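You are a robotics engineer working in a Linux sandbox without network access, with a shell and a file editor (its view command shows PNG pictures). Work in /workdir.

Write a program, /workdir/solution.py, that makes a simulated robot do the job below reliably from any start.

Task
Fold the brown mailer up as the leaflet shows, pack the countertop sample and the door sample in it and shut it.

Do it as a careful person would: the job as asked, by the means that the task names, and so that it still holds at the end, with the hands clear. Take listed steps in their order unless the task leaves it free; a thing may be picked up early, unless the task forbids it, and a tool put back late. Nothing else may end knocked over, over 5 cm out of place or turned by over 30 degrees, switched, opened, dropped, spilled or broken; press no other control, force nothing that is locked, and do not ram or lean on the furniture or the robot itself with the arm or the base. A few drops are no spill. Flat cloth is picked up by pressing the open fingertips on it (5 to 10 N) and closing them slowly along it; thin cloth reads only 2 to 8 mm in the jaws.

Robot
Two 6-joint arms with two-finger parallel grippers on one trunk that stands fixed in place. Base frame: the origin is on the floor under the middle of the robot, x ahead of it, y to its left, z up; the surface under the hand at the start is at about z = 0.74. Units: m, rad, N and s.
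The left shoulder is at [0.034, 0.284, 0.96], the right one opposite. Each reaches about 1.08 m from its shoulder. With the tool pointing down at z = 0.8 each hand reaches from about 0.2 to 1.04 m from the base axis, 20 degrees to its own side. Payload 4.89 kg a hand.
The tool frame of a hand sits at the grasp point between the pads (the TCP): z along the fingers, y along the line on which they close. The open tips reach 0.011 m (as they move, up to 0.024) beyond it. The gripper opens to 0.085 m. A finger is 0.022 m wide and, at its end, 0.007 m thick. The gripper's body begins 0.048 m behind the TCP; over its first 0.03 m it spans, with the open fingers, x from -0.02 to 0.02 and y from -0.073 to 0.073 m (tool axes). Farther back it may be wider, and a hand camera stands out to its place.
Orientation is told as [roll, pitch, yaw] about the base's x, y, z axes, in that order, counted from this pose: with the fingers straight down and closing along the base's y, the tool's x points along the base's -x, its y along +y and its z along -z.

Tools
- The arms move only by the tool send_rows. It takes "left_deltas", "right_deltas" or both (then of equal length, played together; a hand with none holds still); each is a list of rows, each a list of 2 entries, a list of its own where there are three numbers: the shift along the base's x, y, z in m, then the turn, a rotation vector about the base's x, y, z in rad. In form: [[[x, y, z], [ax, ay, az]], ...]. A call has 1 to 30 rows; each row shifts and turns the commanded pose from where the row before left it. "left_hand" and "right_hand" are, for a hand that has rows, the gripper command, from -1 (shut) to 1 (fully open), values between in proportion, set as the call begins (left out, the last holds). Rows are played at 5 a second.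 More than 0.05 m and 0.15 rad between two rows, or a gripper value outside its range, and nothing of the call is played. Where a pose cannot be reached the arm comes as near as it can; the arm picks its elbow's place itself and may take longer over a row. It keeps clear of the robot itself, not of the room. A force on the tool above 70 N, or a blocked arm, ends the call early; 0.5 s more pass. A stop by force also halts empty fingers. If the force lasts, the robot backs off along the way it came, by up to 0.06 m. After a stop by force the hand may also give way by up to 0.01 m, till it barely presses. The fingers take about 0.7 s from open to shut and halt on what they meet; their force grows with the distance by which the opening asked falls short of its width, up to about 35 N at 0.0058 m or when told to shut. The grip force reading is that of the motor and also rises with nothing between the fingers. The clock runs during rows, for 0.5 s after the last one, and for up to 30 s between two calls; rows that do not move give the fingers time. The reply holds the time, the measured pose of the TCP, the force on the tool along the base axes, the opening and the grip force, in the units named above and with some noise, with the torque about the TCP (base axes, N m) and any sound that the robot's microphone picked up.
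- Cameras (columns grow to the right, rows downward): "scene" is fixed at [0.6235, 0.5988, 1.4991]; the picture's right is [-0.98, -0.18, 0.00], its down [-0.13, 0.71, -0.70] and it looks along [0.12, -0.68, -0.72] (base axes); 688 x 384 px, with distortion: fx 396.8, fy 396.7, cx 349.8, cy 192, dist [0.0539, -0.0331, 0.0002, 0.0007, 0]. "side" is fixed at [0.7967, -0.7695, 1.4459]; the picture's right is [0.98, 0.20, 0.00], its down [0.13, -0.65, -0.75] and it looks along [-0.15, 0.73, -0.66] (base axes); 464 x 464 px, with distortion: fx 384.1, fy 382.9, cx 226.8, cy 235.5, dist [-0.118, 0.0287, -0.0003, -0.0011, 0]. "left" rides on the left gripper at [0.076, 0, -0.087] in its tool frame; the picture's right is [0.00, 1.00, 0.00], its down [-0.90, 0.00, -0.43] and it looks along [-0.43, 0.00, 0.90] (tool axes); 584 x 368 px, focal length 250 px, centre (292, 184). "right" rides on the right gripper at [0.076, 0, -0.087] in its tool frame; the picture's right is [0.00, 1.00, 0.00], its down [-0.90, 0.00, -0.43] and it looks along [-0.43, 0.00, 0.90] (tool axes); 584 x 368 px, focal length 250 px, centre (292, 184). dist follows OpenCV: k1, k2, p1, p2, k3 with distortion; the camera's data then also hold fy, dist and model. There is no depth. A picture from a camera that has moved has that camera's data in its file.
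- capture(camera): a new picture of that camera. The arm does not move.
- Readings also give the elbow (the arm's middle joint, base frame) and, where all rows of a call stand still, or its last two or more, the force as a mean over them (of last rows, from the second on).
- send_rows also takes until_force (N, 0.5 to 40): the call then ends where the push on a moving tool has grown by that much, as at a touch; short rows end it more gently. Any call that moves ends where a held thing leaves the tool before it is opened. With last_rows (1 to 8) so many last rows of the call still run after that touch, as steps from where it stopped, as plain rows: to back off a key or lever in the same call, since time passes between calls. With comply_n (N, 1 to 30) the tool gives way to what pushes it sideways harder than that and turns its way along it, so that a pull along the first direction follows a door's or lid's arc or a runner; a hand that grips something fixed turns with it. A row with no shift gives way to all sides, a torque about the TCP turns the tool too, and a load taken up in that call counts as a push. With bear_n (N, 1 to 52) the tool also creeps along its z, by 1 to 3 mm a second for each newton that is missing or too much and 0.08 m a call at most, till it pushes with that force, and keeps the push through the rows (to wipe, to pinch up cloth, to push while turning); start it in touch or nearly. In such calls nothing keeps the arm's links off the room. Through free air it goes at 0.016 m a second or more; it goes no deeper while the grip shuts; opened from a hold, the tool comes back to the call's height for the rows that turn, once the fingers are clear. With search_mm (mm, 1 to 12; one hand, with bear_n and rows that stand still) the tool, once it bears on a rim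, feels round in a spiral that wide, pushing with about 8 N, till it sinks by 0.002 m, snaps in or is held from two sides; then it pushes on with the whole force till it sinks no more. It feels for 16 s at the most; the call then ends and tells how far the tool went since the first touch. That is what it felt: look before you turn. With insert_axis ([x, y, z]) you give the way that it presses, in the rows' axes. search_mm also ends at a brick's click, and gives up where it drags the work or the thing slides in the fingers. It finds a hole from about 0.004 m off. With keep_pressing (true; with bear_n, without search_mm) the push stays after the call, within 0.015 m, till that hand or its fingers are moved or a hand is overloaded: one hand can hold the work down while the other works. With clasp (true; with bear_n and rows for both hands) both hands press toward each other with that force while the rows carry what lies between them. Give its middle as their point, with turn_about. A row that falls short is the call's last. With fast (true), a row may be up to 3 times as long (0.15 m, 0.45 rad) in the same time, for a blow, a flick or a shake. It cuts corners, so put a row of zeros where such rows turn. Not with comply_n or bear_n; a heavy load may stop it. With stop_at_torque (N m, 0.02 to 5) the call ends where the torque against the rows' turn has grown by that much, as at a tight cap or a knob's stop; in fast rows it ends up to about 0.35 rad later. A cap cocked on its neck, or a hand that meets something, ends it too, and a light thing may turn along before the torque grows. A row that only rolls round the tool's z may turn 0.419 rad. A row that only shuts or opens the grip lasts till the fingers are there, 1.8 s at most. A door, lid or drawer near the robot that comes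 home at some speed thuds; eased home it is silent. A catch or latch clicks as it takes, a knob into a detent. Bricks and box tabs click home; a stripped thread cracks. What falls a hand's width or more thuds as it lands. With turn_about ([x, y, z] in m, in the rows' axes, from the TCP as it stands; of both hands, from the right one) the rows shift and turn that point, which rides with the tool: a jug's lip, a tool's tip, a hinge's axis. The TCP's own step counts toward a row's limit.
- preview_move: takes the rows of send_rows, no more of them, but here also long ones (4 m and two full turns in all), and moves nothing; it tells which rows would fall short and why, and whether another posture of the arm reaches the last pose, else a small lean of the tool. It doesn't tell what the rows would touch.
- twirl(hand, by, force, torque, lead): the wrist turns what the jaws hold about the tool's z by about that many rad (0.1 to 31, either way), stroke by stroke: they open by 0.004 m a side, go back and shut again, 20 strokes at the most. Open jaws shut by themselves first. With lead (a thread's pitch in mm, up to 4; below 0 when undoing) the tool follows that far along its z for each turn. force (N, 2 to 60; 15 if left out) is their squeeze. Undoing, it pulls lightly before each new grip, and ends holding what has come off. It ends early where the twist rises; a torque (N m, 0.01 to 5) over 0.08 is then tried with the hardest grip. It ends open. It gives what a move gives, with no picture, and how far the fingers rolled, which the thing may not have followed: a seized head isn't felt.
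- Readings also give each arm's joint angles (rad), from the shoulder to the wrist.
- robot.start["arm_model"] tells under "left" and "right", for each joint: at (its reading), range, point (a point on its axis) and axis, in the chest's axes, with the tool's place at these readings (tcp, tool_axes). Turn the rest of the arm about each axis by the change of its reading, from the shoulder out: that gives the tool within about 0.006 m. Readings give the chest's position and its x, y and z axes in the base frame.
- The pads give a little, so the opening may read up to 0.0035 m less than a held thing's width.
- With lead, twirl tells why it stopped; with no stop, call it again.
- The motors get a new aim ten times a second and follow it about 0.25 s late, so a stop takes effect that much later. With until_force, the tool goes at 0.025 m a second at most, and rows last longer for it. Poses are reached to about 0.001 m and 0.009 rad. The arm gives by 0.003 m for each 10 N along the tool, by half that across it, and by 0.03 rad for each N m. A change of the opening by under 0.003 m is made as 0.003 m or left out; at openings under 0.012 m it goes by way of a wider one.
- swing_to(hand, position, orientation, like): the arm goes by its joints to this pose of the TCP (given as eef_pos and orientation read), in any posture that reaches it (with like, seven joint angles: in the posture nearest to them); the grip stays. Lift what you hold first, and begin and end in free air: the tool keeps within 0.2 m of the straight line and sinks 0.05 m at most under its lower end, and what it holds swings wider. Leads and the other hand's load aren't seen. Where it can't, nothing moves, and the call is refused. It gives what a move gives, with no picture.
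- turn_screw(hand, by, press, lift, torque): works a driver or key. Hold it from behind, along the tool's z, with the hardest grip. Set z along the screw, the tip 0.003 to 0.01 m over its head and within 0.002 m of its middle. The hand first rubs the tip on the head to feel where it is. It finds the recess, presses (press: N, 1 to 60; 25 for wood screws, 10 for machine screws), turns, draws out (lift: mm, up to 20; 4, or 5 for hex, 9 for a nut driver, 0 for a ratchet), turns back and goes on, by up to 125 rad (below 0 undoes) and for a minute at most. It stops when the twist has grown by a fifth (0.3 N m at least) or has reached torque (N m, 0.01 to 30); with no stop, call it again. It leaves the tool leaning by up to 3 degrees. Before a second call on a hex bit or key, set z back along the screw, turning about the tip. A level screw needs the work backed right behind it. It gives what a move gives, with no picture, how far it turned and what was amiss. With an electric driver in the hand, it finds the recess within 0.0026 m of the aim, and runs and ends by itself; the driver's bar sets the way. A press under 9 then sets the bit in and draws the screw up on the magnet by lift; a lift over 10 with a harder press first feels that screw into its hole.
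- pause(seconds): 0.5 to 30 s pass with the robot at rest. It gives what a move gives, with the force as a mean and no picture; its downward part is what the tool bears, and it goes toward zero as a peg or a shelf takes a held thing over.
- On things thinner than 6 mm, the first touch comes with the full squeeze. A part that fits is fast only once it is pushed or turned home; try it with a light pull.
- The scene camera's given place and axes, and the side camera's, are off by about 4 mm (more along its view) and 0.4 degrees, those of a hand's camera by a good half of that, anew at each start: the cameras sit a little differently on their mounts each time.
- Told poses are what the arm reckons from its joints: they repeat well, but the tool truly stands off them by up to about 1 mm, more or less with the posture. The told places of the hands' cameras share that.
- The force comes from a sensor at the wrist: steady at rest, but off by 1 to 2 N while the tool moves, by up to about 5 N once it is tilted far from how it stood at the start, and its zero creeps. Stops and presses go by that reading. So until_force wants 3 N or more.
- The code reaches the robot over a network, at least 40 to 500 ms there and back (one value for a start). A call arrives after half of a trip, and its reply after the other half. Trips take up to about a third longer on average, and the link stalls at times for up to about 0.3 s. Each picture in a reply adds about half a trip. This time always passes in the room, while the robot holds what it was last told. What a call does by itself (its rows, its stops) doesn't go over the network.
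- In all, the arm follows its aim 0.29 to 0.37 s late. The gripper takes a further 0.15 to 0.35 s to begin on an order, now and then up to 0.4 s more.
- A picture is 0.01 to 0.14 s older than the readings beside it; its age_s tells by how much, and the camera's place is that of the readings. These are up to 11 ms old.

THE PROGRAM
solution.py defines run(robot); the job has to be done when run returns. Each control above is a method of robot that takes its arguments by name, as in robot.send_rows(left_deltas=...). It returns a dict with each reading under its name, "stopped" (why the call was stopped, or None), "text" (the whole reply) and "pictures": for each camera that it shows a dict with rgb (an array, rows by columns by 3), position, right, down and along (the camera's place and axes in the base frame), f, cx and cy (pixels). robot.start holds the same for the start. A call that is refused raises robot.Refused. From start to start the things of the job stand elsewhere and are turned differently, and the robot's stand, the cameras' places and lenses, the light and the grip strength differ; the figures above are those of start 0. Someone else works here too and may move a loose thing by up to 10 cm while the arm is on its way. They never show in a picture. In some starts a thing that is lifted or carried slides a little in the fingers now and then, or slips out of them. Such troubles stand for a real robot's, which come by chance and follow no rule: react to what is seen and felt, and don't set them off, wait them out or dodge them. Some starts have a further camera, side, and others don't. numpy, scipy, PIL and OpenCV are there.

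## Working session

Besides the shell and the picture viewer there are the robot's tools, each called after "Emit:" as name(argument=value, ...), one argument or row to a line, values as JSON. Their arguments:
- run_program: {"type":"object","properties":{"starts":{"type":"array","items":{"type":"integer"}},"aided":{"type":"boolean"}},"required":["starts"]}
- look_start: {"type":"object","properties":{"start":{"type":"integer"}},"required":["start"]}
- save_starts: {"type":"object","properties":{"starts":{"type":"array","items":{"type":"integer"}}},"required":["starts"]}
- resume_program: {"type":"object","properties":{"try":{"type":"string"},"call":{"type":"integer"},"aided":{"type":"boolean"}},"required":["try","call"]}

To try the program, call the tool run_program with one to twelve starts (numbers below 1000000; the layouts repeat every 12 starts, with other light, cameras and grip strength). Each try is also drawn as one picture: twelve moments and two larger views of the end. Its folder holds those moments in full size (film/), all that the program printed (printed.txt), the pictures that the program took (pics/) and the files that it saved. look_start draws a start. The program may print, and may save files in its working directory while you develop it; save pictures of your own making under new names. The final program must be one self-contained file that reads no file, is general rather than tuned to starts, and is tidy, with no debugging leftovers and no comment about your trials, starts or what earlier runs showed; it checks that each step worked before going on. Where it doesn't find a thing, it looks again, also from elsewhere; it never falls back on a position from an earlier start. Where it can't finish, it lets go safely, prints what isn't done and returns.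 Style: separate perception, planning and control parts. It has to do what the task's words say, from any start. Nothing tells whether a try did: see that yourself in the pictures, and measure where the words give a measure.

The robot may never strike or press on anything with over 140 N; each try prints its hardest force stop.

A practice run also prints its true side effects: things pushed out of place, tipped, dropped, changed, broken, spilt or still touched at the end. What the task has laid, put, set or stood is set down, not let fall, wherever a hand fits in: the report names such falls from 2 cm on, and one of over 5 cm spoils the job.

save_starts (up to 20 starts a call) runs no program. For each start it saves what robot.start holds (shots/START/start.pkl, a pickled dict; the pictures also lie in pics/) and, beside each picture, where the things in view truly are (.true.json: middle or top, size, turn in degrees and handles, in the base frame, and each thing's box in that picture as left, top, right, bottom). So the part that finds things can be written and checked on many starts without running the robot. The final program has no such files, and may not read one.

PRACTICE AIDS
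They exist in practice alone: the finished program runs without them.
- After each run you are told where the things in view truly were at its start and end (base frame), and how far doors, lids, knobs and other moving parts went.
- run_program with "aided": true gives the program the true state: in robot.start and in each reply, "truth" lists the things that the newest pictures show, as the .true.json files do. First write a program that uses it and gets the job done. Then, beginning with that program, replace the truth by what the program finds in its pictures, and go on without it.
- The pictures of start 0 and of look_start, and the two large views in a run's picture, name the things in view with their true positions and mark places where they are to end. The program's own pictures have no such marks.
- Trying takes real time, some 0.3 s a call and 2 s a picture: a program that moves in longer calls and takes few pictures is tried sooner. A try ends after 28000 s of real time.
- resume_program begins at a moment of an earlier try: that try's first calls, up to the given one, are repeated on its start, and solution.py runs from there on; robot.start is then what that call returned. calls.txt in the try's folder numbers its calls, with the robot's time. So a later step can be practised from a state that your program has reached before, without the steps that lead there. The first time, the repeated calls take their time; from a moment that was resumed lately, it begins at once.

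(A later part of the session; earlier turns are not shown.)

```bash
cd /workdir; cat src/5_job.py
```

```text
# ======================================================================================
# The job
# ======================================================================================

WALLS = {1: "back wall", -1: "front wall"}
EARS = {1: "back ear", -1: "front ear"}
SQUARE = {name: 90.0 for name in PANELS if name.endswith(("wall", "top", "ear"))}


class Job:
    """Does the steps in the leaflet's order and looks after each whether it worked."""

    def __init__(self, robot):
        self.robot, self.arms, self.reach = robot, Arms(robot), Reach(robot.start)
        self.mounts = {hand: np.zeros(6) for hand in HANDS}
        self.box = self.table = self.skills = None
        self.samples, self.packed, self.views = {}, set(), []

    # ---- Looking ----

    def view(self, hand):
        """A picture from a hand at rest; its moves count anew from here."""
        self.arms.settle(hand)
        return View(self.arms.picture(hand), self.mounts[hand], self.arms.pose(hand), self.arms.opening(hand))

    def views_from(self, poses):
        self.arms.move_both({hand: [pose] * 2 for hand, pose in poses.items()}, {hand: FULL_OPENING for hand in poses})
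        return [self.view(hand) for hand in poses]

    def look(self, expected=None, **sight):
        """Find the mailer anew; expected gives the creases that have just been worked."""
        frame = Frame(self.box.world(BLANK_MIDDLE) - self.table.frame.axes @ BLANK_MIDDLE, self.table.frame.yaw)
        self.views = self.views_from({hand: view_pose(frame, hand, **sight) for hand in HANDS})
        self.box = self.read_mailer(self.views, self.box, expected or {})

    def read_mailer(self, views, before, expected):
        box, fit = read_mailer(views, before, expected)
        if share_supported(fit) < 0.62 and max(box.folds.values()) < 20:
            box, fit = spot_blank(views, before.origin[2])
        if share_supported(fit) < 0.5:
            raise Trouble("the mailer is not to be seen")
        return box

    def find_blank(self):
        for x, y in ((540, 30), (640, 200), (640, -170)):
            views = self.views_from({hand: Pose(vec(x, y + side * 220, TABLE_HEIGHT + 340), ry(-8) @ DOWN)
                                     for hand, side in SIDE.items()})
            blank, fit = spot_blank(views, TABLE_HEIGHT)
            if share_supported(fit) > 0.42:
                return blank, views
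        raise Trouble("the flat mailer was not found")

    def feel_table(self, blank):
        """The height of the table top as each hand feels it through the blank."""
        arms, middle, felt = self.arms, Frame(blank.world((15, 0, 0)), 0), {}
        arms.move_both({hand: [middle.tips_at((0, side * 105, z), DOWN) for z in (60, 14)]
                        for hand, side in SIDE.items()}, {hand: 0 for hand in HANDS})
        for hand in HANDS:
            if arms.move(hand, raised(arms.aim[hand], -35), step=2.5, until_force=5):
                felt[hand] = arms.pose(hand).p[2] - tip_length(0) - CARD
        for hand in HANDS:
            arms.lift_off(hand, 20)
        if len(felt) < 2:
            raise Trouble("the table was not felt")
        return felt

    def survey_once(self):
        blank, views = self.find_blank()
        felt = self.feel_table(blank)
        height = np.mean(list(felt.values()))
        x, y, _ = blank.world(BLANK_MIDDLE)
        frame = Frame((min(x, 720) - 50, y, height), 0)
        views += self.views_from({hand: view_pose(frame, hand) for hand in HANDS})
        for roll, apart in ((-80, 170), (80, 210)):
            views += self.views_from({hand: Pose(frame.world((50, side * apart, 310)), rz(side * roll) @ DOWN)
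                                      for hand, side in SIDE.items()})
        box, _ = calibrate(views, self.mounts, Mailer((*blank.origin[:2], height), blank.yaw))
        edge = find_table_edge(views[4:], box)
        first, last = (refine_mailer(pair, box, {}, 0.01)[1] for pair in (views[:2], views[-2:]))
        if edge is None or min(share_supported(first), share_supported(last)) < 0.55:
            raise Trouble("the pictures of the blank and the table do not agree")
        self.box, self.samples = box, samples_on_table(views, edge, box)
        for poses in search_poses(edge, box):
            if len(self.samples) < len(SAMPLE_PLATES):
                self.samples = {**samples_on_table(self.views_from(poses), edge, box), **self.samples}
        if len(self.samples) < len(SAMPLE_PLATES):
            raise Trouble("not both samples are to be seen")
        self.table = map_table(views, edge, box, self.samples.values(),
                               {hand: z - height for hand, z in felt.items()})
        self.skills = Skills(self.arms, self.table)

    def survey(self):
        """Find the blank, the table and the samples, and calibrate the cameras on the way."""
        if not any(self.attempt("survey the table", self.survey_once) for _ in range(3)):
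            raise Trouble("could not make out the mailer and the samples on the table")

    def on_table(self, views):
        found = samples_on_table(views, self.table.frame, self.box, self.table.free)
        return {name: sample for name, sample in found.items() if name not in self.packed}

    def find_sample(self, name):
        """Search the table for a sample from several places."""
        for poses in search_poses(self.table.frame, self.box):
            found = self.on_table(self.views_from(poses))
            if name in found:
                self.samples[name] = found[name]
                return
        raise Trouble(f"the {name} was not found")

    def follow_samples(self, views):
        """Note where the samples on the table are now, as someone may nudge them; gives those seen."""
        seen = {name: sample for name, sample in self.on_table(views).items()
                if name in self.samples and apart(sample, self.samples[name]) < 140}
        self.samples.update(seen)
        return seen

    def look_inside(self, name):
        """Note what lies in the box: the sample packed earlier, if any, and perhaps the named one."""
        self.look()
        inside = samples_inside(self.views, self.box)
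        self.packed.discard(name)
        for other in self.packed if inside else ():
            inside.sort(key=lambda sample: apart(sample, self.samples[other]))
            self.samples[other] = inside.pop(0)
        if inside:
            self.packed.add(name)
            self.samples[name] = inside[0]

    # ---- Trying ----

    def attempt(self, what, work, *arguments):
        """Do a piece of work; if it breaks off, get the hands free and tell so."""
        try:
            work(*arguments)
        except Trouble as trouble:
            print(f"{what}: {trouble}")
            back_away(self.arms)
            return False
        return True

    def step(self, what, work, expected, done, **sight):
        """Work on the mailer and look, again and again till the look shows it done."""
        for _ in range(3):
            self.attempt(what, work)
            self.look(expected, **sight)
            if done(self.box.folds):
                return
        raise Trouble(f"could not {what}")

    # ---- Samples ----

    def detour(self, pose, height):
        """Poses that lead from beside the box round the standing wing to a place on the table."""
        box = self.box
        if box.folds["back wall"] < 20:
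            return [Pose(vec(*pose.p[:2], box.origin[2] + height), pose.R)] * 2
        u, v, _ = box.local(pose.p)
        wide = np.sign(v) * max(abs(v), 225)
        return [Pose(box.world((-30, np.sign(v) * 215, height)), box.axes @ ry(-13) @ DOWN),
                Pose(box.world((u, wide, height)), pose.R)]

    def grasp_for(self, name):
        others = [sample for other, sample in self.samples.items() if other != name]
        return plan_grasp(self.reach, self.arms.joints(), self.table, self.box, self.samples[name], others)

    def see_closely(self, name, hand):
        """Place a sample anew from the hand that hovers over it; forget it if it isn't there."""
        views = [self.view(hand)]
        if name in self.packed:
            for sample in samples_inside(views, self.box):
                if apart(sample, self.samples[name]) < 20:
                    self.samples[name] = sample
        elif name not in self.follow_samples(views):
            del self.samples[name]

    def pick(self, name):
        """Look at a sample from close by, take it and lift it a little; gives the grasp."""
        arms = self.arms
        for _ in range(4):
            if name not in self.samples:
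                self.find_sample(name)
                self.look()
            grasp = self.grasp_for(name)
            if grasp is None:
                raise Trouble(f"there is no room to grip the {name}")
            hand, hover = grasp.hand, backed_off(grasp.pose, HOVER)
            self.skills.stand_aside(OTHER[hand], self.box.origin, hover.p)
            arms.move(hand, *self.detour(hover, 170), hover, hover, opening=FULL_OPENING)
            self.see_closely(name, hand)
            closer = self.grasp_for(name) if name in self.samples else None
            if closer and closer.hand == hand and np.linalg.norm(closer.pose.p - grasp.pose.p) < 25:
                return self.take(name, closer)
            arms.move(hand, *self.detour(hover, 170)[::-1])
        raise Trouble(f"the {name} could not be taken")

    def take(self, name, grasp):
        """Grip a sample, see how it sits between the fingers and lift it."""
        arms, hand = self.arms, grasp.hand
        del self.samples[name]
        self.packed.discard(name)
        arms.move(hand, raised(grasp.pose, 70))
        self.skills.grip_sample(hand, grasp.pose)
        view, tool = self.view(hand), arms.pose(hand)
        offset = gripped_offset(view, name, lying_place(grasp.held, tool))
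        if abs(offset) > 22:
            raise Trouble(f"the {name} is gripped too far from its middle")
        held = slipped(grasp.held, (offset if abs(offset) > 8 else 0, 0, 0))
        self.skills.lift_sample(hand)
        return grasp._replace(held=held, pattern=top_patterns(view, tool, [held])[0])

    def check_hold(self, grasp):
        """The grasp as it is now; the sample may have slid in the fingers."""
        self.arms.wait(grasp.hand, 1)
        slip = slip_of(self.view(grasp.hand), self.arms.pose(grasp.hand), grasp.held, grasp.pattern)
        if (np.abs(slip) > (20, 10, 20)).any():
            raise Trouble("the sample does not sit well in the fingers")
        return grasp._replace(held=slipped(grasp.held, slip)) if (np.abs(slip) > (3, 6, 4)).any() else grasp

    def park(self, name, avoid):
        """Move a sample to a free place on the table."""
        grasp = self.pick(name)
        hand, others = grasp.hand, list(self.samples.values())
        origin = lying_place(grasp.held, grasp.pose)
        for place in parking_places(self.table, avoid, origin, others)[:40]:
            pose = carrying(grasp.held, place)
            if (room_at(self.table, pose, self.box, others) > 5
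                    and self.reach.allows(self.arms.joints(), {hand: [raised(pose, 32), pose]})):
                break
        else:
            raise Trouble(f"there is no free place for the {name}")
        way = np.linspace(origin.origin, place.origin)
        height = 32 if any(np.linalg.norm(way - other.origin, axis=1).min() < 120 for other in others) else 14
        self.arms.move(hand, raised(grasp.pose, height), raised(pose, height), step=25)
        set_down(self.arms, carrying(self.check_hold(grasp).held, place))
        self.arms.move(hand, raised(pose, 130))
        self.samples[name] = place

    def put_in(self, name):
        """Carry a sample over the side wall and set it down beside what is in the box."""
        reseating = name in self.packed
        grasp = self.pick(name)
        arms, box, hand = self.arms, self.box, grasp.hand
        taken = [box.local(self.samples[other].origin)[1] for other in self.packed]
        place = Frame(box.world((2, -23 * (np.sign(taken[0]) if taken else SIDE[hand]), CARD)), box.yaw)

        def at(u, v, z):
            pose = carrying(grasp.held, place)
            return box.shifted(pose, u, 0 if v is None else v - box.local(pose.p)[1], z)

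        if not reseating:
            side = np.sign(box.local(grasp.pose.p)[1])
            _, out = self.detour(grasp.pose, grasp.pose.p[2] - box.origin[2] + 32)
            arms.move(hand, raised(grasp.pose, 32), out, at(-14, side * 215, 30), step=30)
            grasp = self.check_hold(grasp)
            arms.move(hand, at(-14, side * 175, 82), at(-14, None, 82), at(0, None, 78), step=25)
            grasp = self.check_hold(grasp)
        arms.move(hand, at(0, None, 14 if reseating else 72), step=10)
        set_down(arms, at(0, None, 0))
        self.skills.shift(box, hand, -15, 0, 70)

    # ---- The leaflet's steps ----

    def clear_and_slide(self, goal):
        """Take the samples out of the blank's way, or else make the next stroke."""
        avoid = keep_out(self.table, [self.box] + blank_route(self.table, self.box, goal))
        for name in SAMPLE_PLATES:
            if name not in self.samples:
                self.find_sample(name)
        in_the_way = samples_on(self.table, avoid, self.samples)
        if in_the_way:
            self.park(min(in_the_way, key=lambda name: self.grasp_for(name) is None), avoid)
            return
        stroke = plan_slide(self.reach, self.arms.joints(), self.table, self.box, goal)
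        if stroke is None:
            raise Trouble("the blank's corners are out of reach")
        self.skills.slide_blank(stroke)
        self.box = stroke.end

    def lay_out(self):
        """Bring the flat blank to the work place and have the room round it free."""
        goal = work_place(self.table, self.box)
        for _ in range(16):
            if ((np.abs(off_place(goal, self.box)) < (4, 20, 1.5)).all()
                    and not samples_on(self.table, keep_out(self.table, [goal]), self.samples)):
                return
            self.attempt("lay the blank out", self.clear_and_slide, goal)
            self.look()
            self.follow_samples(self.views)
        raise Trouble("could not bring the blank to the table's edge")

    def raise_walls(self):
        skills = self.skills

        def raise_back():
            if self.box.folds["back wall"] < 15:
                self.lay_out()
            skills.raise_back(self.box)

        self.step("raise the back wall", raise_back,
                  {"back wall": 56, "lid": 0}, lambda folds: folds["back wall"] > 46)
        self.step("raise the front wall", lambda: skills.raise_front(self.box),
                  {"front wall": 48}, lambda folds: folds["front wall"] > 38)
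        for end, wall in WALLS.items():
            self.step(f"crease the {wall}", lambda: skills.crease_wall(self.box, end),
                      {wall: 83, **{f"{hand} {EARS[end]}": -14 for hand in HANDS}},
                      lambda folds: folds[wall] >= 76)

    def fold_ears(self, hand):
        ears = {end: f"{hand} {ear}" for end, ear in EARS.items()}

        def work():
            self.skills.pin_base(self.box, hand)
            for end, ear in ears.items():
                if self.box.folds[ear] < 72:
                    self.skills.fold_ear(self.box, hand, end)
            self.skills.unpin_base(self.box, hand)

        self.step(f"fold the {hand} ears", work,
                  {**{ear: 87 for ear in ears.values()}, **{wall: 73 for wall in WALLS.values()}},
                  lambda folds: min(folds[ear] for ear in ears.values()) >= 72)

    def square_up(self, goal, tolerance):
        """Have the mailer at a place with its front and back wall upright."""
        def done(folds):
            return ((np.abs(off_place(goal, self.box)) < tolerance).all()
                    and min(folds[wall] for wall in WALLS.values()) > 76)

        def work():
            self.skills.slide_box(self.box, goal)
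            self.box = Mailer(goal.origin, goal.yaw, self.box.folds)

        if not done(self.box.folds):
            self.step("square the mailer up", work, {wall: 85 for wall in WALLS.values()}, done)

    def roll_side(self, hand):
        def rolled(folds):
            return folds[hand + " outer wall"] > 82 and folds[hand + " wall top"] + folds[hand + " inner wall"] > 145

        def work():
            if not rolled(self.box.folds):
                self.square_up(work_place(self.table, self.box), (5, 25, 2.5))
                self.skills.pin_base(self.box, hand)
                self.skills.roll_side(self.box, hand)
            self.skills.seat_tabs(self.box, hand)

        clicks = self.arms.clicks
        self.step(f"roll the {hand} side wall in", work,
                  {name: 90 for name in SQUARE if not name.startswith(OTHER[hand])},
                  lambda folds: rolled(folds) and self.arms.clicks >= clicks + 2)
        self.box = self.box.folded({name: 90 for name in SQUARE if name.startswith(hand)})

    def draw_in(self):
        """Slide the box fully onto the table."""
        edge = self.table.frame
        u, v = max(90, 650 - edge.origin[0]), edge.local(self.box.origin)[1]
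        self.square_up(Frame(edge.world((u, v, 0)), edge.yaw), (20, 30, 5))

    def pack_sample(self, name):
        """A sample that has slipped into the box is set down anew, if the fingers fit beside it."""
        for _ in range(5):
            set_down = self.attempt(f"pack the {name}", self.put_in, name)
            self.look_inside(name)
            if name in self.packed and (set_down or self.grasp_for(name) is None):
                return
        raise Trouble(f"could not pack the {name}")

    def pack(self):
        first, second = sorted(SAMPLE_PLATES, key=lambda name: name in self.samples and not self.grasp_for(name))
        self.pack_sample(first)
        for _ in range(3):
            if abs(self.box.local(self.samples[first].origin)[1]) < 49:
                self.attempt("make room in the box", self.skills.push_aside, self.box, self.samples[first])
                self.look_inside(second)
        self.pack_sample(second)

    def shut(self):
        skills, tall = self.skills, {"target": (20, 0, 100), "distance": 380, "pitch": 22}
        self.look({"lid": 0, "tuck flap": 0, "left wing": 0, "right wing": 0}, **tall)
        self.step("crease the tuck flap", lambda: skills.crease_flap(self.box),
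                  {"tuck flap": 42, "lid": 0}, lambda folds: folds["tuck flap"] > 27, **tall)

        def wings_in(folds):
            return min(folds[hand + " wing"] for hand in HANDS) > 75 and folds["lid"] > 35

        def tuck():
            holding = not wings_in(self.box.folds)
            if holding:
                skills.fold_wings(self.box)
            skills.tuck_flap(self.box, holding)

        self.step("tuck the wings and the flap in", tuck,
                  {"lid": 66, "tuck flap": 103, "left wing": 89, "right wing": 89},
                  lambda folds: wings_in(folds) and folds["lid"] > 61 and folds["lid"] + folds["tuck flap"] > 160)
        self.box = self.box.folded({hand + " wing": 89 for hand in HANDS})
        self.step("shut the lid", lambda: skills.press_lid(self.box), {"lid": 90, "tuck flap": 89},
                  lambda folds: folds["lid"] + folds["back wall"] > 175 and folds["tuck flap"] > 75)

    def stages(self):
        return [("find the mailer", self.survey),
                ("lay the blank at the table's edge", self.lay_out),
                ("raise the front and back wall", self.raise_walls),
                ("fold the right ears", lambda: self.fold_ears("right")),
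                ("fold the left ears", lambda: self.fold_ears("left")),
                ("roll the left side", lambda: self.roll_side("left")),
                ("roll the right side", lambda: self.roll_side("right")),
                ("slide the box onto the table", self.draw_in),
                ("pack the samples", self.pack),
                ("shut the lid", self.shut)]

    def run(self):
        stages = self.stages()
        for k, (_, stage) in enumerate(stages):
            try:
                stage()
            except Trouble as trouble:
                back_away(self.arms)
                print(f"Stopped: {trouble}.")
                print("Not done: " + "; ".join(name for name, _ in stages[k:]) + ".")
                return
        print("The mailer is folded, packed and shut.")


def run(robot):
    Job(robot).run()
```

```bash
cd /workdir; sed -n 1,280p src/4_control.py
```

```text
# ======================================================================================
# Control
# ======================================================================================

TABLE_HEIGHT = 740
SAFE_HEIGHT = TABLE_HEIGHT + 245


class Arms:
    """Plays tool paths on the robot and keeps track of the commanded poses."""

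    def __init__(self, robot):
        self.robot, self.reply = robot, robot.start
        self.aim, self.clicks = {}, 0
        self.carrier, self.trail = None, []
        self.settle(*HANDS)

    def pose(self, hand):
        turn = Rotation.from_euler("xyz", self.reply[hand + "_orientation"]).as_matrix()
        return Pose(vec(*self.reply[hand + "_eef_pos"]) * 1000, turn @ DOWN)

    def force(self, hand):
        return vec(*self.reply[hand + "_wrist_force"])

    def opening(self, hand):
        return self.reply[hand + "_opening"] * 1000

    def joints(self):
        return {hand: np.degrees(self.reply[hand + "_joint angles"]) for hand in HANDS}

    def settle(self, *hands):
        """Count further moves from where the hands are now."""
        for hand in hands:
            self.aim[hand] = self.pose(hand)

    def picture(self, camera):
        return self.robot.capture(camera=camera)["pictures"][camera]

    def move_both(self, paths, openings=None, step=45, turn=8, **options):
        """Follow {hand: [poses]}; tells whether a touch that was asked for ended the move."""
        rows = path_rows({hand: self.aim[hand] for hand in paths}, paths, step, turn)
        grips = {hand + "_hand": min(2 * opening / FULL_OPENING - 1, 1)
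                 for hand, opening in (openings or {}).items()}
        false_alarms = 0
        while rows:
            batch = rows[:30]
            stop = self.send(batch, {**grips, **options})
            made = len(batch)
            if stop:
                self.settle(*paths)
                made = np.argmin([sum(np.linalg.norm(row[hand].p - self.aim[hand].p) for hand in paths)
                                  for row in batch])
            self.watch_load(batch[:made])
            if stop and "left the tool" in stop and false_alarms < 3:
                # Empty fingers that come off the card are reported as losing a load.
                false_alarms += 1
                rest = rows[min(made + 1, len(batch) - 1):]
                rows = path_rows(self.aim, {hand: [row[hand] for row in rest] for hand in paths}, 45, 8)
            elif stop and "until_force" in options and "force" in stop:
                return True
            elif stop:
                raise Trouble(stop)
            else:
                rows = rows[30:]
        return False

    def send(self, rows, options):
        """Play one call's rows; tells why they were not all made, if so."""
        deltas = {hand + "_deltas": [] for hand in rows[0]}
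        for row in rows:
            for hand, pose in row.items():
                last, self.aim[hand] = self.aim[hand], pose
                deltas[hand + "_deltas"].append([((pose.p - last.p) / 1000).tolist(),
                                                 turn_between(last.R, pose.R).tolist()])
        try:
            self.reply = self.robot.send_rows(**deltas, **options)
        except self.robot.Refused as refusal:
            return f"refused: {refusal}"
        lines = self.reply["text"].splitlines()
        self.clicks += sum(line.count("click") for line in lines if line.startswith("heard"))
        return self.reply["stopped"] or next((line for line in lines if "out of reach" in line), None)

    def watch_load(self, rows):
        """Note the way that a carried sample has come, and whether it is still there."""
        if self.carrier:
            self.trail += [row[self.carrier] for row in rows if self.carrier in row]
            if self.opening(self.carrier) < SAMPLE[1] - 8:
                self.carrier = None
                raise Trouble("the sample has slipped out of the fingers")

    def move(self, hand, *poses, opening=None, **options):
        return self.move_both({hand: poses}, None if opening is None else {hand: opening}, **options)

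    def wait(self, hand, rows=3, **options):
        self.move(hand, *[self.aim[hand]] * rows, **options)

    def grip(self, openings):
        self.move_both({hand: [self.aim[hand]] * 3 for hand in openings}, openings)

    def press(self, hand, newtons, direction=-UP, rows=6, **options):
        self.wait(hand, rows, bear_n=newtons, insert_axis=direction.tolist(), **options)
        self.settle(hand)

    def hold_down(self, hand, newtons=35):
        """Pin the work to the table, without a sideways push that would make it creep."""
        before = self.force(hand)
        self.press(hand, newtons, keep_pressing=True)
        for _ in range(3):
            sideways = (self.force(hand) - before) * (1, 1, 0)
            if np.linalg.norm(sideways) < 2:
                break
            eased = self.aim[hand]
            self.move(hand, *[Pose(eased.p + 0.3 * sideways, eased.R)] * 3, bear_n=newtons,
                      keep_pressing=True, insert_axis=[0, 0, -1])
            self.settle(hand)
        if self.force(hand)[2] - before[2] < newtons / 2:
            raise Trouble("nothing was there to hold down")

    def lift_off(self, hand, height=15):
        """End a press; the robot's own aim lies about a centimetre under the tool."""
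        self.settle(hand)
        self.move(hand, raised(self.aim[hand], height + 10), step=8)
        self.settle(hand)


def set_down(arms, pose, leeway=14):
    """Lower the carried sample till it rests, let go and draw the fingers up."""
    hand = arms.carrier
    if arms.move(hand, raised(pose, 0.5), step=5, until_force=9) and arms.pose(hand).p[2] > pose.p[2] + leeway:
        raise Trouble("something is in the sample's way")
    arms.carrier = None
    arms.grip({hand: SAMPLE[1] + 8})
    arms.move(hand, raised(arms.aim[hand], 40), step=20)


def put_back(arms):
    """Return the carried sample the way it came; failing that, set it down where it is."""
    hand, (origin, *way) = arms.carrier, arms.trail
    with suppress(Trouble):
        arms.move(hand, *way[:0:-1], raised(origin, 14), step=25)
    if arms.carrier:
        set_down(arms, raised(arms.aim[hand], origin.p[2] - arms.aim[hand].p[2]), np.inf)


def back_away(arms):
    """From wherever a step broke off, get both hands empty and into free air."""
    arms.settle(*HANDS)
    with suppress(Trouble):
        if arms.carrier:
            put_back(arms)
    for hand in HANDS:
        with suppress(Trouble):
            if 1.2 < arms.opening(hand) < SAMPLE[1] + 5 and hand != arms.carrier:
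                arms.grip({hand: arms.opening(hand) + 10})
    for (distance, step), hand in itertools.product(((25, 10), (60, 20)), HANDS):
        with suppress(Trouble):
            arms.settle(hand)
            if arms.aim[hand].p[2] < SAFE_HEIGHT:
                arms.move(hand, backed_off(arms.aim[hand], distance), step=step)
    for hand in HANDS:
        with suppress(Trouble):
            arms.move(hand, raised(arms.aim[hand], max(0, SAFE_HEIGHT - 40 - arms.aim[hand].p[2])))


class Skills:
    """The hand work on the mailer.  Each skill starts and ends with the hands in free air."""

    def __init__(self, arms, table):
        self.arms, self.table = arms, table

    def shift(self, box, hand, u, v, z, **options):
        self.arms.move(hand, box.shifted(self.arms.aim[hand], u, v, z), **options)

    def stand_aside(self, hand, *places):
        """Park the idle hand well to its own side of the places where the other one works."""
        y = SIDE[hand] * (260 + max(SIDE[hand] * place[1] for place in places))
        self.arms.move(hand, Pose(vec(560, y, self.table.frame.origin[2] + 290), DOWN))

    def pinch_card(self, *hands):
        self.arms.grip({hand: 0 for hand in hands})
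        if not all(1.2 < self.arms.opening(hand) < 7 for hand in hands):
            raise Trouble("the fingers missed the card")

    # ---- Moving the flat blank ----

    def slide_blank(self, stroke):
        arms = self.arms
        arms.move_both(stroke.above, {hand: 0 for hand in HANDS})
        arms.move_both({hand: [raised(poses[0], 14)] for hand, poses in stroke.down.items()}, step=25)
        if arms.move_both(stroke.down, step=4, until_force=6):
            raise Trouble("a finger came down on something")
        arms.move_both({hand: poses[:1] for hand, poses in stroke.along.items()}, step=4)
        arms.move_both(stroke.along, step=11, turn=3)
        arms.move_both({hand: poses[:1] for hand, poses in stroke.away.items()}, step=4)
        arms.move_both({hand: poses[1:] for hand, poses in stroke.away.items()})

    # ---- Front and back wall ----

    @staticmethod
    def behind_wall(box, end, angle, radius, v, R):
        """Fingertips on the outer face of the back (end 1) or front (end -1) wall."""
        along, normal = vec(end * cos(angle), 0, sin(angle)), vec(end * sin(angle), 0, -cos(angle))
        return box.tips_against(vec(end * HALF_U, v, CARD / 2) + radius * along, normal, R)

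    def raise_back(self, box):
        """Tip the blank over the table's edge, get a finger under the lid and swing it up."""
        arms, scoop = self.arms, pointing(-88, 20, -90)

        def press(u, z):
            return box.tips_over(u, -10, z, pointing(0, np.interp(u, (-108, 3), (60, 50))), FULL_OPENING)

        arms.move_both({"right": [press(-108, 60), press(-108, 8)],
                        "left": [box.tips_over(265, 130, 130, scoop), box.tips_over(270, 110, 36, scoop)]},
                       {"right": FULL_OPENING, "left": 0})
        arms.move("right", press(-108, CARD - 0.345 * (edge_u(self.table, box, -10) + 113)), step=4)
        arms.move("left", box.tips_over(265, 52, 36, scoop), step=20)
        arms.move("right", press(-108, 15), step=5)
        arms.move("right", press(3, 30), step=30)
        arms.move("right", press(3, 4), step=8)
        arms.hold_down("right")
        arms.move("left", *[self.behind_wall(box, 1, a, 208, 52, scoop) for a in np.linspace(20, 125, 18)])
        arms.move("left", *[self.behind_wall(box, 1, a, 208, 52, scoop) for a in np.linspace(125, 45, 10)])
        self.shift(box, "left", 0, 130, 40)
        arms.lift_off("right", 40)

    def raise_front(self, box):
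        """Lift the overhanging front wall from below."""
        arms, R = self.arms, pointing(-25, 56)

        def hold(z):
            return box.tips_over(24, 47, z, DOWN, 80)

        arms.move_both({"right": [box.tips_over(-140, -130, 150, pointing(0, 75)), box.tips_over(-155, -62, 40, R)],
                        "left": [box.shifted(hold(120), -25, 40, 0), hold(30)]}, {"left": 80, "right": 0})
        arms.move("left", hold(4), step=10)
        arms.hold_down("left")
        arms.move("right", box.tips_over(-142, -62, -20, R), box.tips_over(-128, -68, -28, R), step=20)
        arms.move("right", *[self.behind_wall(box, -1, a, 48, -68, R) for a in np.linspace(0, 105, 7)])
        arms.move("right", *[self.behind_wall(box, -1, a, 48, -68, R) for a in np.linspace(90, 30, 3)])
        self.shift(box, "right", -15, -20, 70)
        arms.lift_off("left", 15)
        self.shift(box, "left", -15, 40, 80)

    def crease_wall(self, box, end):
        """Bend the back or front wall far over, so that it springs back to about upright."""
        arms, hand = self.arms, "left" if end > 0 else "right"
        holder = OTHER[hand]

        def hold(z):
            return box.tips_over(12, -end * 192, z, rx(end * 12) @ rz(end * 90) @ DOWN, 76)

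        def at(angle, radius=54):
            if end > 0:
                R = pointing(-135, np.interp(angle, (70, 130), (24, 65)), -90)
            else:
                R = pointing(-25, np.interp(angle, (60, 130), (53, 60)))
            return self.behind_wall(box, end, angle, radius, 35 if end > 0 else 15, R)

        if end > 0:
            way_in = [box.tips_over(20, 220, 150, pointing(-90, 55, -90)),
                      box.tips_over(100, 215, 90, pointing(-110, 45, -90)), box.shifted(at(43, 50), 20, 120, 15)]
        else:
            way_in = [box.tips_over(-125, -90, 130, pointing(-10, 68)), box.shifted(at(35), -15, 0, 10)]
        first = 43 if end > 0 else 35
        arms.move_both({holder: [hold(90)], hand: way_in[:1]}, {holder: 76, hand: 0})
        arms.move(holder, hold(4), step=25)
        arms.hold_down(holder)
        arms.move(hand, *way_in[1:], at(first, 50))
        arms.move(hand, *[at(angle) for angle in np.linspace(first, 138, 6)])
        for newtons in (30, 34, 37, 40):
            arms.press(hand, newtons, box.axes @ vec(-end * sin(30), 0, -cos(30)), rows=8)
        arms.move(hand, at(125, 52), step=15)
        arms.settle(hand)
        arms.move(hand, *[at(angle, 50) for angle in np.linspace(120, 70, 4)])
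        if end > 0:
            arms.move(hand, box.shifted(at(70, 50), 15, 130, 20), *way_in[1::-1])
        else:
            arms.move(hand, box.shifted(at(70, 50), -20, 0, 10), way_in[0])
        arms.lift_off(holder, 15)
        self.shift(box, holder, -20, 0, 110)
```

```bash
cd /workdir; sed -n 281,560p src/4_control.py
```

```text
    def straighten_back(self, box):
        """Nudge the back wall upright by the wing; a worked crease stays where it is put."""
        def at(angle):
            return self.behind_wall(box, 1, angle, 130, 105, pointing(-125, 30, -90))

        self.arms.move("left", box.tips_over(40, 235, 170, pointing(-100, 50, -90)),
                       box.shifted(at(58), -20, 95, 0), box.shifted(at(58), 0, 70, 0), at(58), opening=0)
        self.arms.move("left", at(70), at(82))
        self.arms.move("left", at(92), step=8)
        self.arms.move("left", at(80), box.shifted(at(80), 0, 75, 0),
                       box.tips_over(40, 235, 170, pointing(-100, 50, -90)))

    # ---- Ears and side walls ----

    def pin_base(self, box, worker):
        """The other hand stands on the base, away from the side that is worked on."""
        arms, holder, side, R = self.arms, OTHER[worker], SIDE[worker], ry(-10) @ DOWN

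        def hold(u, v, z):
            return box.tips_over(u, -side * v, z, R, 34)

        arms.move_both({worker: [box.tips_over(-15, side * 190, 110, pointing(-side * 90, 50, -side * 90))],
                        holder: [hold(-20, 70, 140)]}, {worker: 0, holder: 34})
        arms.move(holder, hold(-12, 33, 100), hold(0, 33, 40))
        arms.move(holder, hold(5, 33, 4), step=15)
        arms.hold_down(holder)

    def unpin_base(self, box, worker):
        holder = OTHER[worker]
        self.arms.lift_off(holder)
        above = box.shifted(self.arms.aim[holder], -15, 0, 80)
        self.arms.move(holder, above, box.shifted(above, 0, 0, 10), box.shifted(above, -10, -SIDE[worker] * 110, 40))

    def fold_ear(self, box, hand, end):
        """Sweep an ear round till it lies on its wall; it springs back to about square."""
        side, wall = SIDE[hand], box.folds["back wall" if end > 0 else "front wall"]
        up, inward = vec(end * cos(wall), 0, sin(wall)), vec(-end * sin(wall), 0, cos(wall))
        outward = vec(0, side, 0)

        def at(angle):
            azimuth = -side * (90 + end * np.interp(angle, (0, 60, 130), (15, 0, -15)))
            point = (vec(end * HALF_U, side * 94, CARD / 2) + 24 * up
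                     + 40 * (cos(angle) * outward + sin(angle) * inward))
            return box.tips_against(point, sin(angle) * outward - cos(angle) * inward,
                                    pointing(azimuth, 45, -side * 90))

        self.arms.move(hand, box.shifted(at(-45), 0, side * 30, 60), at(-45))
        self.arms.move(hand, *[at(a) for a in np.r_[np.linspace(-45, 100, 11), np.linspace(110, 175, 11)]])
        self.arms.move(hand, *[at(a) for a in np.linspace(175, 75, 6)], box.shifted(at(75), 0, side * 45, 25))

    def roll_side(self, box, hand):
        """Lift the side flap with one finger, then wrap it over the ears between both."""
        arms, side, opening = self.arms, SIDE[hand], 46

        def upper_finger(u, v, z, R):
            toward = R[:, 1] * (1 if R[1, 1] * side < 0 else -1)
            return box.tips_at(vec(u, side * v, z) - toward * (opening + FINGER_THICKNESS) / 2, R, opening)

        def lift(angle):
            R = pointing(-side * np.interp(angle, (35, 80), (72, 90)), np.interp(angle, (60, 90), (22, 15)),
                         -side * 90)
            radius = np.interp(angle, (0, 90), (117, 112))
            u = np.interp(angle, (35, 85), (edge_u(self.table, box, side * 225) - 26, -3))
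            return upper_finger(u, HALF_V + radius * cos(angle) + 4 * sin(angle),
                                CARD / 2 + radius * sin(angle) - 4 * cos(angle), R)

        def wrap_over(v, z):
            dip = max(15, np.degrees(np.arcsin(min(1, (102 - v) / 49.5))))
            return upper_finger(-3, v, z, pointing(-side * 90, dip, -side * 90))

        def astride(v, z, width):
            return box.tips_at((0, side * v, z), DOWN, width)

        arms.move(hand, box.shifted(lift(-10), 0, side * 36, 120), opening=opening)
        arms.move(hand, box.shifted(lift(-10), 0, side * 36, 0))
        arms.move(hand, lift(-10), step=20)
        arms.move(hand, *[lift(angle) for angle in np.linspace(0, 88, 9)])
        arms.move(hand, *[wrap_over(*p) for p in ((93, 111), (85, 108), (77, 102), (70, 96), (65, 89), (61, 81))],
                  turn=5)
        self.unpin_base(box, hand)
        arms.move(hand, *[wrap_over(*p) for p in ((58, 70), (56, 60), (54, 50), (53, 36))], step=8, turn=5)
        arms.move(hand, astride(79, 24, opening), step=10)
        arms.move(hand, astride(82, 7, 36), opening=36, step=4)
        arms.move(hand, astride(88, 7, 36), opening=24, step=2)
        arms.move(hand, astride(94, 7, 0), opening=0, step=2)
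        if not 6 < arms.opening(hand) < 14:
            raise Trouble("the side wall is not between the fingers")
        arms.press(hand, 30, rows=10)
        arms.grip({hand: 28})
        arms.settle(hand)
        self.shift(box, hand, 0, 0, 90)
        arms.settle(hand)

    def seat_tabs(self, box, hand):
        """Press on the wall's top till its tabs are in their slots."""
        def over(z):
            return box.tips_at((5, SIDE[hand] * 92, z), DOWN)

        self.arms.move(hand, over(95), opening=0)
        self.arms.move(hand, over(72), step=8)
        self.arms.press(hand, 25, rows=10)
        self.arms.lift_off(hand, 25)

    def slide_box(self, box, goal):
        """Take the mailer by its front wall, slide it and set the front and back wall upright."""
        def astride(place, wall, radius):
            return place.tips_at((-HALF_U - radius * cos(wall), 0, CARD / 2 + radius * sin(wall)),
                                 ry(wall - 90) @ rz(90) @ DOWN)

        arms, wall = self.arms, box.folds["front wall"]
        self.stand_aside("left", box.origin, goal.origin)
        arms.move("right", astride(box, wall, 130), astride(box, wall, 85), opening=36)
        arms.move("right", astride(box, wall, 30), step=25)
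        self.pinch_card("right")
        arms.move("right", astride(goal, 90, 30), step=15, turn=3)
        if box.folds["back wall"] < 82:
            self.straighten_back(goal)
        arms.grip({"right": 24})
        arms.move("right", astride(goal, 90, 120))

    # ---- Lid ----

    @staticmethod
    def lid_frame(lid):
        """The lid's hinge and axes: x its outer normal, z from the hinge to the flap."""
        return Pose(vec(HALF_U + 0.5, 0, WALL + CARD / 2), ry(-lid))

    def flap_frame(self, lid, flap):
        hinge, axes = self.lid_frame(lid)
        return Pose(hinge + axes[:, 2] * LID, ry(-lid - flap))

    @staticmethod
    def lid_tilt(box):
        return box.folds["lid"] + box.folds["back wall"] - 90

    def crease_flap(self, box):
        """Bend the tuck flap over in the nearer hand while the other holds the box."""
        arms, lid, start = self.arms, self.lid_tilt(box), box.folds["tuck flap"]
        hand = "left" if box.origin[1] > 60 else "right"
        holder, side = OTHER[hand], SIDE[hand]

        def hold(v, z):
            return box.tips_over(-10, -side * v, z, rx(side * 25) @ DOWN)

        def at(flap):
            hinge, axes = self.flap_frame(lid, flap)
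            return box.tips_at(hinge + axes @ vec(0, side * 20, 16), axes @ rz(-side * 90) @ DOWN)

        above = backed_off(at(start), 65)
        arms.move_both({hand: [box.shifted(above, -80, side * 30, 0), above], holder: [hold(150, 150), hold(97, 85)]},
                       {hand: 40, holder: 0})
        arms.move(holder, hold(97, 70), step=8)
        arms.hold_down(holder, 12)
        arms.move(hand, at(start), step=25)
        self.pinch_card(hand)
        arms.move(hand, *[at(flap) for flap in np.linspace(start, 84, 12)[1:]])
        arms.move(hand, *[at(flap) for flap in np.linspace(84, 45, 6)[1:]])
        arms.grip({hand: 25})
        arms.move(hand, backed_off(at(45), 60), step=20)
        arms.lift_off(holder, 30)

    def on_wing(self, box, hand, wing, lid):
        side, (hinge, axes) = SIDE[hand], self.lid_frame(lid)
        swing = rz(side * wing)
        return box.tips_at(hinge + axes @ (vec(0, side * 86.5, 70) + swing @ vec(0, side * 33, 0)),
                           axes @ swing @ rx(-side * 26) @ rz(-side * 90) @ DOWN)

    def fold_wings(self, box):
        """Take both wings, turn them in and bring the lid down till they dip into the box."""
        arms, lid = self.arms, self.lid_tilt(box)
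        first = {hand: box.folds[hand + " wing"] for hand in HANDS}

        def both(stages, back=0):
            return {hand: [backed_off(self.on_wing(box, hand, first[hand] + share * (92 - first[hand]), tilt), back)
                           for share, tilt in stages] for hand in HANDS}

        arms.move_both({hand: [box.shifted(poses[0], -90, 0, 20)] for hand, poses in both([(0, lid)], 60).items()},
                       {hand: 40 for hand in HANDS})
        arms.move_both(both([(0, lid)], 58), step=25)
        arms.move_both(both([(0, lid)]), step=25)
        self.pinch_card(*HANDS)
        arms.move_both(both([(share, lid) for share in np.linspace(0, 1, 13)[1:]]))
        arms.move_both(both([(1, tilt) for tilt in np.linspace(lid, 45, 8)[1:]]))

    def leave_wing(self, box, hand):
        at = self.on_wing(box, hand, 90, 45)
        self.arms.move(hand, at, at, at, opening=18)
        self.arms.move(hand, backed_off(at, 50), step=20)
        self.shift(box, hand, 0, SIDE[hand] * 100, 10)

    def astride_crease(self, box, lid, flap, reach):
        """Pose and opening with one fingertip on the lid and the other on the flap."""
        hinge, axes = self.lid_frame(lid)
        on_lid = hinge + axes @ vec(CARD / 2, -25, LID - 50)
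        hinge, axes = self.flap_frame(lid, flap)
        on_flap = hinge + axes @ vec(CARD / 2, -25, reach)
        opening, y = np.linalg.norm(on_flap - on_lid), unit(on_flap - on_lid)
        z = vec(-y[2], 0, y[0])
        return box.tips_at((on_lid + on_flap) / 2, np.c_[np.cross(y, z), y, z], opening), opening

    def tuck_flap(self, box, holding_wings):
        """Fold the flap in under the lid and lower both till the flap is behind the front wall."""
        arms = self.arms
        if holding_wings:
            self.leave_wing(box, "right")
        pose, opening = self.astride_crease(box, 45, 50, 38)
        arms.move("right", box.tips_over(-50, -170, 200, pointing(30, 70, -40), opening), backed_off(pose, 40),
                  opening=opening)
        arms.move("right", pose, step=15)
        if holding_wings:
            self.leave_wing(box, "left")
        R = pointing(-115, 40, -90)
        fence = box.tips_against(vec(HALF_U + 1, -5, 25), vec(1, 0, 0), R)
        arms.move("left", box.tips_over(-20, 220, 170, pointing(-100, 50, -90)), box.tips_over(100, 200, 90, R),
                  box.shifted(fence, 34, 90, 20), box.shifted(fence, 24, 0, 0), opening=0)
        arms.move("left", fence, step=10)
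        for stage in ((47, 62, 38), (49, 76, 38), (51, 90, 38), (54, 104, 37), (55, 115, 34), (61, 115, 34),
                      (66, 113, 34), (70, 108, 34)):
            pose, opening = self.astride_crease(box, *stage)
            before = arms.force("right")
            arms.move("right", pose, opening=opening, step=4, turn=2.3)
            if np.linalg.norm(arms.force("right") - before) > 15:
                raise Trouble("the flap caught on something")
        arms.grip({"right": min(opening + 20, FULL_OPENING)})
        self.shift(box, "right", -5, 0, 60)
        arms.move("left", box.shifted(fence, 24, 0, 0), box.shifted(fence, 34, 90, 20), box.tips_over(100, 200, 110, R))

    def press_lid(self, box):
        def at(lid):
            hinge, axes = self.lid_frame(lid)
            return box.tips_against(hinge + axes[:, 2] * 100, axes[:, 0], pointing(0, 80))

        first = min(self.lid_tilt(box) - 5, 80)
        self.stand_aside("left", box.origin)
        self.arms.move("right", raised(at(first), 50), opening=0)
        self.arms.move("right", at(first), step=20)
        if self.arms.move("right", *[at(lid) for lid in np.linspace(first, 88, 5)[1:]], step=5, until_force=18):
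            raise Trouble("the lid does not go down")
        self.arms.press("right", 12, rows=8)
        self.arms.lift_off("right", 30)

    # ---- Samples ----

    def grip_sample(self, hand, pose):
        arms = self.arms
        arms.move(hand, raised(pose, 50), raised(pose, 26), opening=GRASP_OPENING, step=25)
        if arms.move(hand, pose, step=5, until_force=8) and arms.pose(hand).p[2] > pose.p[2] + 5:
            raise Trouble("a finger came down on something")
        arms.grip({hand: 0})
        if abs(arms.opening(hand) - SAMPLE[1] + 1) > 4:
            raise Trouble("the fingers missed the sample")

    def lift_sample(self, hand):
        arms = self.arms
        arms.carrier, arms.trail = hand, [arms.aim[hand]]
        arms.move(hand, raised(arms.aim[hand], 14), step=12)

    def push_aside(self, box, sample):
        """Push a sample in the box against the nearer side wall, to make room for the next."""
        v = box.local(sample.origin)[1]

        def at(across, z):
            return box.tips_at((0, np.sign(v) * across, z), ry(-13) @ DOWN)

        self.stand_aside("left", box.origin)
        self.arms.move("right", box.shifted(at(abs(v) - 46, 100), -15, 0, 0), at(abs(v) - 46, 50), opening=0)
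        self.arms.move("right", at(abs(v) - 46, 10), step=20)
        self.arms.move("right", at(22, 10), step=8)
        self.arms.move("right", at(10, 12), at(10, 12), box.shifted(at(10, 100), -15, 0, 0))
```

```bash
cd /workdir; cat dev/aid.py; cat dev/rolls.py; cat dev/bw.py
```

```text
# ---- practice only: logging, recording, truth ----
import pickle as _pk, sys as _sys, zlib as _zl, base64 as _b64, traceback as _tb, time as _time
np.set_printoptions(precision=1, suppress=True, linewidth=250)
_log = open('log.txt', 'w'); _truth = {}; _now = {}
_print = print
def say(*a): _log.write(' '.join(str(x) for x in a) + '\n'); _log.flush()
def print(*a): _print(*a); say('!!', *a)
_SH = {'left': 'L', 'right': 'R', 'front': 'F', 'back': 'B', 'inner': 'i', 'outer': 'o', 'wall': 'w', 'top': 't', 'ear': 'e', 'wing': 'wg', 'tuck': ''}
def _short(n): return ''.join(_SH.get(w, w) for w in n.split())
def _key(n): return 'brown mailer' + ('' if n == 'base' else ' ' + n.replace('wing', 'lid wing'))
def _true_folds(): return {n: _truth[_key(n)]['now'] for n in PANELS if 'now' in _truth.get(_key(n), {})}
def _true_box():
    m = _truth.get('brown mailer')
    return m and Mailer((*vec(*m['centre'][:2]) * 1000, 740), m['yaw'] + 90, _true_folds())
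def _fmt(f): return ' '.join('%s=%.0f' % (_short(n), a) for n, a in f.items() if abs(a) >= 1.5)

class Logged:
    def __init__(s, robot):
        s.r, s.Refused, s.start, s.n, s.job, s.last, s.pos = robot, robot.Refused, robot.start, FIRST_CALL, None, {}, {}
        if 'left_eef_pos' not in s.start: s.start = robot.pause(seconds=0.5); s.n += 1
        s.note(robot.start); s.note(s.start)
    def note(s, r):
        t = r.get('truth') or []
        _now.clear(); _now.update({x['name']: x for x in (t.get('things', []) if isinstance(t, dict) else t)}); _truth.update(_now)
    def where(s):
        f, names = _sys._getframe(2), []
        while f:
            if isinstance(f.f_locals.get('self'), (Skills, Job)) and f.f_code.co_name not in ('shift', 'views_from', 'view'): return f.f_code.co_name
            f = f.f_back
    def capture(s, camera):
        r = s.r.capture(camera=camera); s.n += 1; s.note(r); pic = r['pictures'][camera]; a = s.job.arms
        d = {k: v for k, v in pic.items() if k != 'rgb'}; d['png'] = cv2.imencode('.png', np.ascontiguousarray(pic['rgb']))[1].tobytes()
        with open('rec.pkl', 'ab') as f:
            _pk.dump(dict(tag=s.where(), call=s.n, hand=camera, pic=d, pose=tuple(a.pose(camera)) if camera in HANDS else None, truth=dict(_truth), now=list(_now),
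                          opening=a.opening(camera) if camera in HANDS else 0, mount=s.job.mounts.get(camera, np.zeros(6)).copy()), f)
        return r
    def __getattr__(s, name):
        def call(**a):
            r = getattr(s.r, name)(**a); s.n += 1; s.note(r); box = s.job.box or Frame((0, 0, 740), 0); out = []
            for h in HANDS:
                if h + '_deltas' in a or name != 'send_rows':
                    out.append('%s %s F%s o%.0f' % (h[0], box.local(vec(*r[h + '_eef_pos']) * 1000).round().astype(int), (vec(*r[h + '_wrist_force']) @ box.axes).round().astype(int), r[h + '_opening'] * 1000))
            f = _true_folds(); ch = {n: v for n, v in f.items() if abs(v - s.last.get(n, 0)) >= 2}; s.last.update(ch); mv = []
            for n, t in _now.items():
                if 'centre' in t and 'moves' not in t:
                    p = vec(*vec(*t['centre']) * 1000, t.get('yaw', 0), t.get('tilt', 0))
                    if n in s.pos and np.abs(p - s.pos[n]).max() >= 2: mv.append('%s@%s' % (n.split()[0], p.round().astype(int)))
                    if n not in s.pos or np.abs(p - s.pos[n]).max() >= 2: s.pos[n] = p
            heard = [l for l in r['text'].splitlines() if l.startswith('heard')]
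            say(' '.join(('%d %.0fs %s: %s | %s %s %s %s' % (s.n, r['time'], s.where(), ' '.join(out), ' '.join('%s=%.0f' % (_short(n), v) for n, v in ch.items()), ' '.join(mv), ' '.join(heard), 'STOP ' + r['stopped'][:60] if r['stopped'] else '')).split()).replace('[ ', '['))
            return r
        return call

class Practice(Job):
    def __init__(self, robot):
        robot = Logged(robot); robot.job = self
        if STATE: robot.start = {**_pk.loads(_zl.decompress(_b64.b64decode(STATE)))['start'], **robot.start}
        super().__init__(robot); self.first = 0
        if STATE:
            d = _pk.loads(_zl.decompress(_b64.b64decode(STATE))); self.first = d['stage']
            self.box = Mailer(*d['box']); self.mounts = d['mounts']; self.samples = {n: Frame(*f) for n, f in d['samples'].items()}
            self.table = Table(Frame(*d['frame']), d['free'], d['room'].astype(float), d['touch']); self.skills = Skills(self.arms, self.table)
            self.packed = set(d.get('packed', ()))
    def save(self, k):
        if not self.table: return
        st = {a: self.robot.start[a] for a in ('arm_model', 'chest position', 'chest axes')}; t = self.table
        with open('state.pkl', 'ab') as f:
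            _pk.dump(dict(stage=k, call=self.robot.n, start=st, box=(tuple(self.box.origin), self.box.yaw, self.box.folds), mounts=self.mounts, samples={n: (tuple(f.origin), f.yaw) for n, f in self.samples.items()},
                          packed=list(self.packed),
                          frame=(tuple(t.frame.origin), t.frame.yaw), free=t.free, room=np.minimum(t.room, 250).astype(np.uint8), touch=t.touch), f)
    def read_mailer(self, views, guess, expected, *more):
        t0 = _time.process_time(); true = _true_box()
        with open('looks.pkl', 'ab') as f: _pk.dump(dict(call=self.robot.n, before=(tuple(guess.origin), guess.yaw, guess.folds), expected=expected), f)
        try: box = super().read_mailer(views, guess, expected, *more)
        except Trouble as e:
            if not (USE_TRUTH and true): raise
            say('   read failed', e); box = guess.folded(expected)
        say('   LOOK %.1fs' % (_time.process_time() - t0), box.origin[:2], '%.1f' % box.yaw, _fmt(box.folds))
        if true:
            say('   err', true.local(box.origin)[:2], '%.1f' % wrap(box.yaw - true.yaw), ' '.join('%s=%.0f(%.0f)' % (_short(n), a, true.folds[n]) for n, a in box.folds.items() if abs(a - true.folds[n]) > 4))
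            if USE_TRUTH:
                good = np.linalg.norm(true.local(box.origin)[:2]) < 2.5 and abs(wrap(box.yaw - true.yaw)) < 1.2
                return Mailer((*(box if good else true).origin[:2], guess.origin[2]), (box if good else true).yaw, true.folds)
        return box
    def held_err(self, grasp, tag):
        tool = self.arms.pose(grasp.hand); t = min((_now[n] for n in SAMPLE_PLATES if n in _now), key=lambda t: np.linalg.norm(vec(*t['centre']) * 1000 - tool.p), default=None)
        say('   HELD', tag, t and ((vec(*t['centre']) * 1000 - tool.p) @ tool.R - grasp.held.p) @ grasp.held.R - UP * 9.5, t and t.get('tilt'))
    def take(self, name, grasp):
        g = super().take(name, grasp); self.held_err(g, 'take %s err' % ((g.held.p - grasp.held.p) @ g.held.R)[0].round(1)); return g
    def check_hold(self, grasp):
        g = super().check_hold(grasp); self.held_err(g, 'same err' if g is grasp else 'SLIP %s err' % ((g.held.p - grasp.held.p) @ grasp.held.R)); return g
    def look_inside(self, name):
        super().look_inside(name); say('   INSIDE', self.packed, {n[:4]: (self.box.local(f.origin)[:2], round(wrap(f.yaw - self.box.yaw, 180))) for n, f in self.samples.items()})
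    def stages(self):
        def wrapped(k, name, stage):
            def go():
                say('==', k, name, 'from call', self.robot.n); self.save(k); stage()
                if k == 0: say('   box', self.box.origin, self.box.yaw, 'edge', self.table.frame.origin, self.table.frame.yaw, self.table.touch, {n: (f.origin[:2], round(f.yaw)) for n, f in self.samples.items()}, 'span', free_span(self.table, self.box))
                if k == LAST_STAGE: self.save(k + 1)
            return name, go
        return [wrapped(k, *s) for k, s in enumerate(super().stages())][self.first:LAST_STAGE + 1]

def run(robot):
    try: Practice(robot).run()
    except Exception: say(_tb.format_exc()); raise
import glob,re,sys
for d in sorted(sum([glob.glob('/workdir/runs/'+p) for p in sys.argv[1:]],[])):
    try: L=open(d+'/log.txt').read().splitlines()
    except: continue
    st={};rows=[];cur=None
    for l in L:
        if l.startswith('== '):
            if cur: print(cur)
            cur=None
            m=re.match(r'== [56] roll the (\w)',l); side=m.group(1).upper() if m else None; k=0
        m=re.match(r'(\d+) \d+s (\w+): (.*)\|(.*)',l)
        if not m: continue
        if side and m.group(2)=='roll_side' and k==0:
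            cur='%s %s c%s Fw%s Bw%s e%s/%s:'%(d.split('/')[-1].replace('start',''),side,m.group(1),st.get('Fw'),st.get('Bw'),st.get(side+'Fe'),st.get(side+'Be'))
        for a,b in re.findall(r'(\w+)=(-?\d+)',m.group(4)): st[a]=int(b)
        if side and m.group(2) in('roll_side','seat_tabs'):
            k+=1
            if k==5: cur+=' [o%s e%s/%s F%s]'%(st.get(side+'ow'),st.get(side+'Fe'),st.get(side+'Be'),re.search(r'F\[(.*?)\]',m.group(3)).group(1).split()[-1])
            if k in(6,8,10,11,12,16): cur+=' %s/%s'%(st.get(side+'wt'),st.get(side+'iw'))
            if 'click' in l: cur+='*'*l.count('click')
    if cur: print(cur)
import glob,re,sys
for d in sorted(sum([glob.glob('/workdir/runs/'+p) for p in sys.argv[2:]],[])):
    try: L=open(d+'/log.txt').read().splitlines()
    except: continue
    out=[];last=None
    for l in L:
        if l.startswith('== 6'): break
        m=re.match(r'(\d+) \d+s (\w+): (.*)\|(.*)',l)
        if not m: continue
        for a,b in re.findall(r'(\w+)=(-?\d+)',m.group(4)):
            if a==sys.argv[1] and int(b)>60:
                out.append((m.group(2)[:5]+':' if m.group(2)!=last else '')+b); last=m.group(2)
    print(d.split('/')[-1].replace('start',''),' '.join(out))
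```

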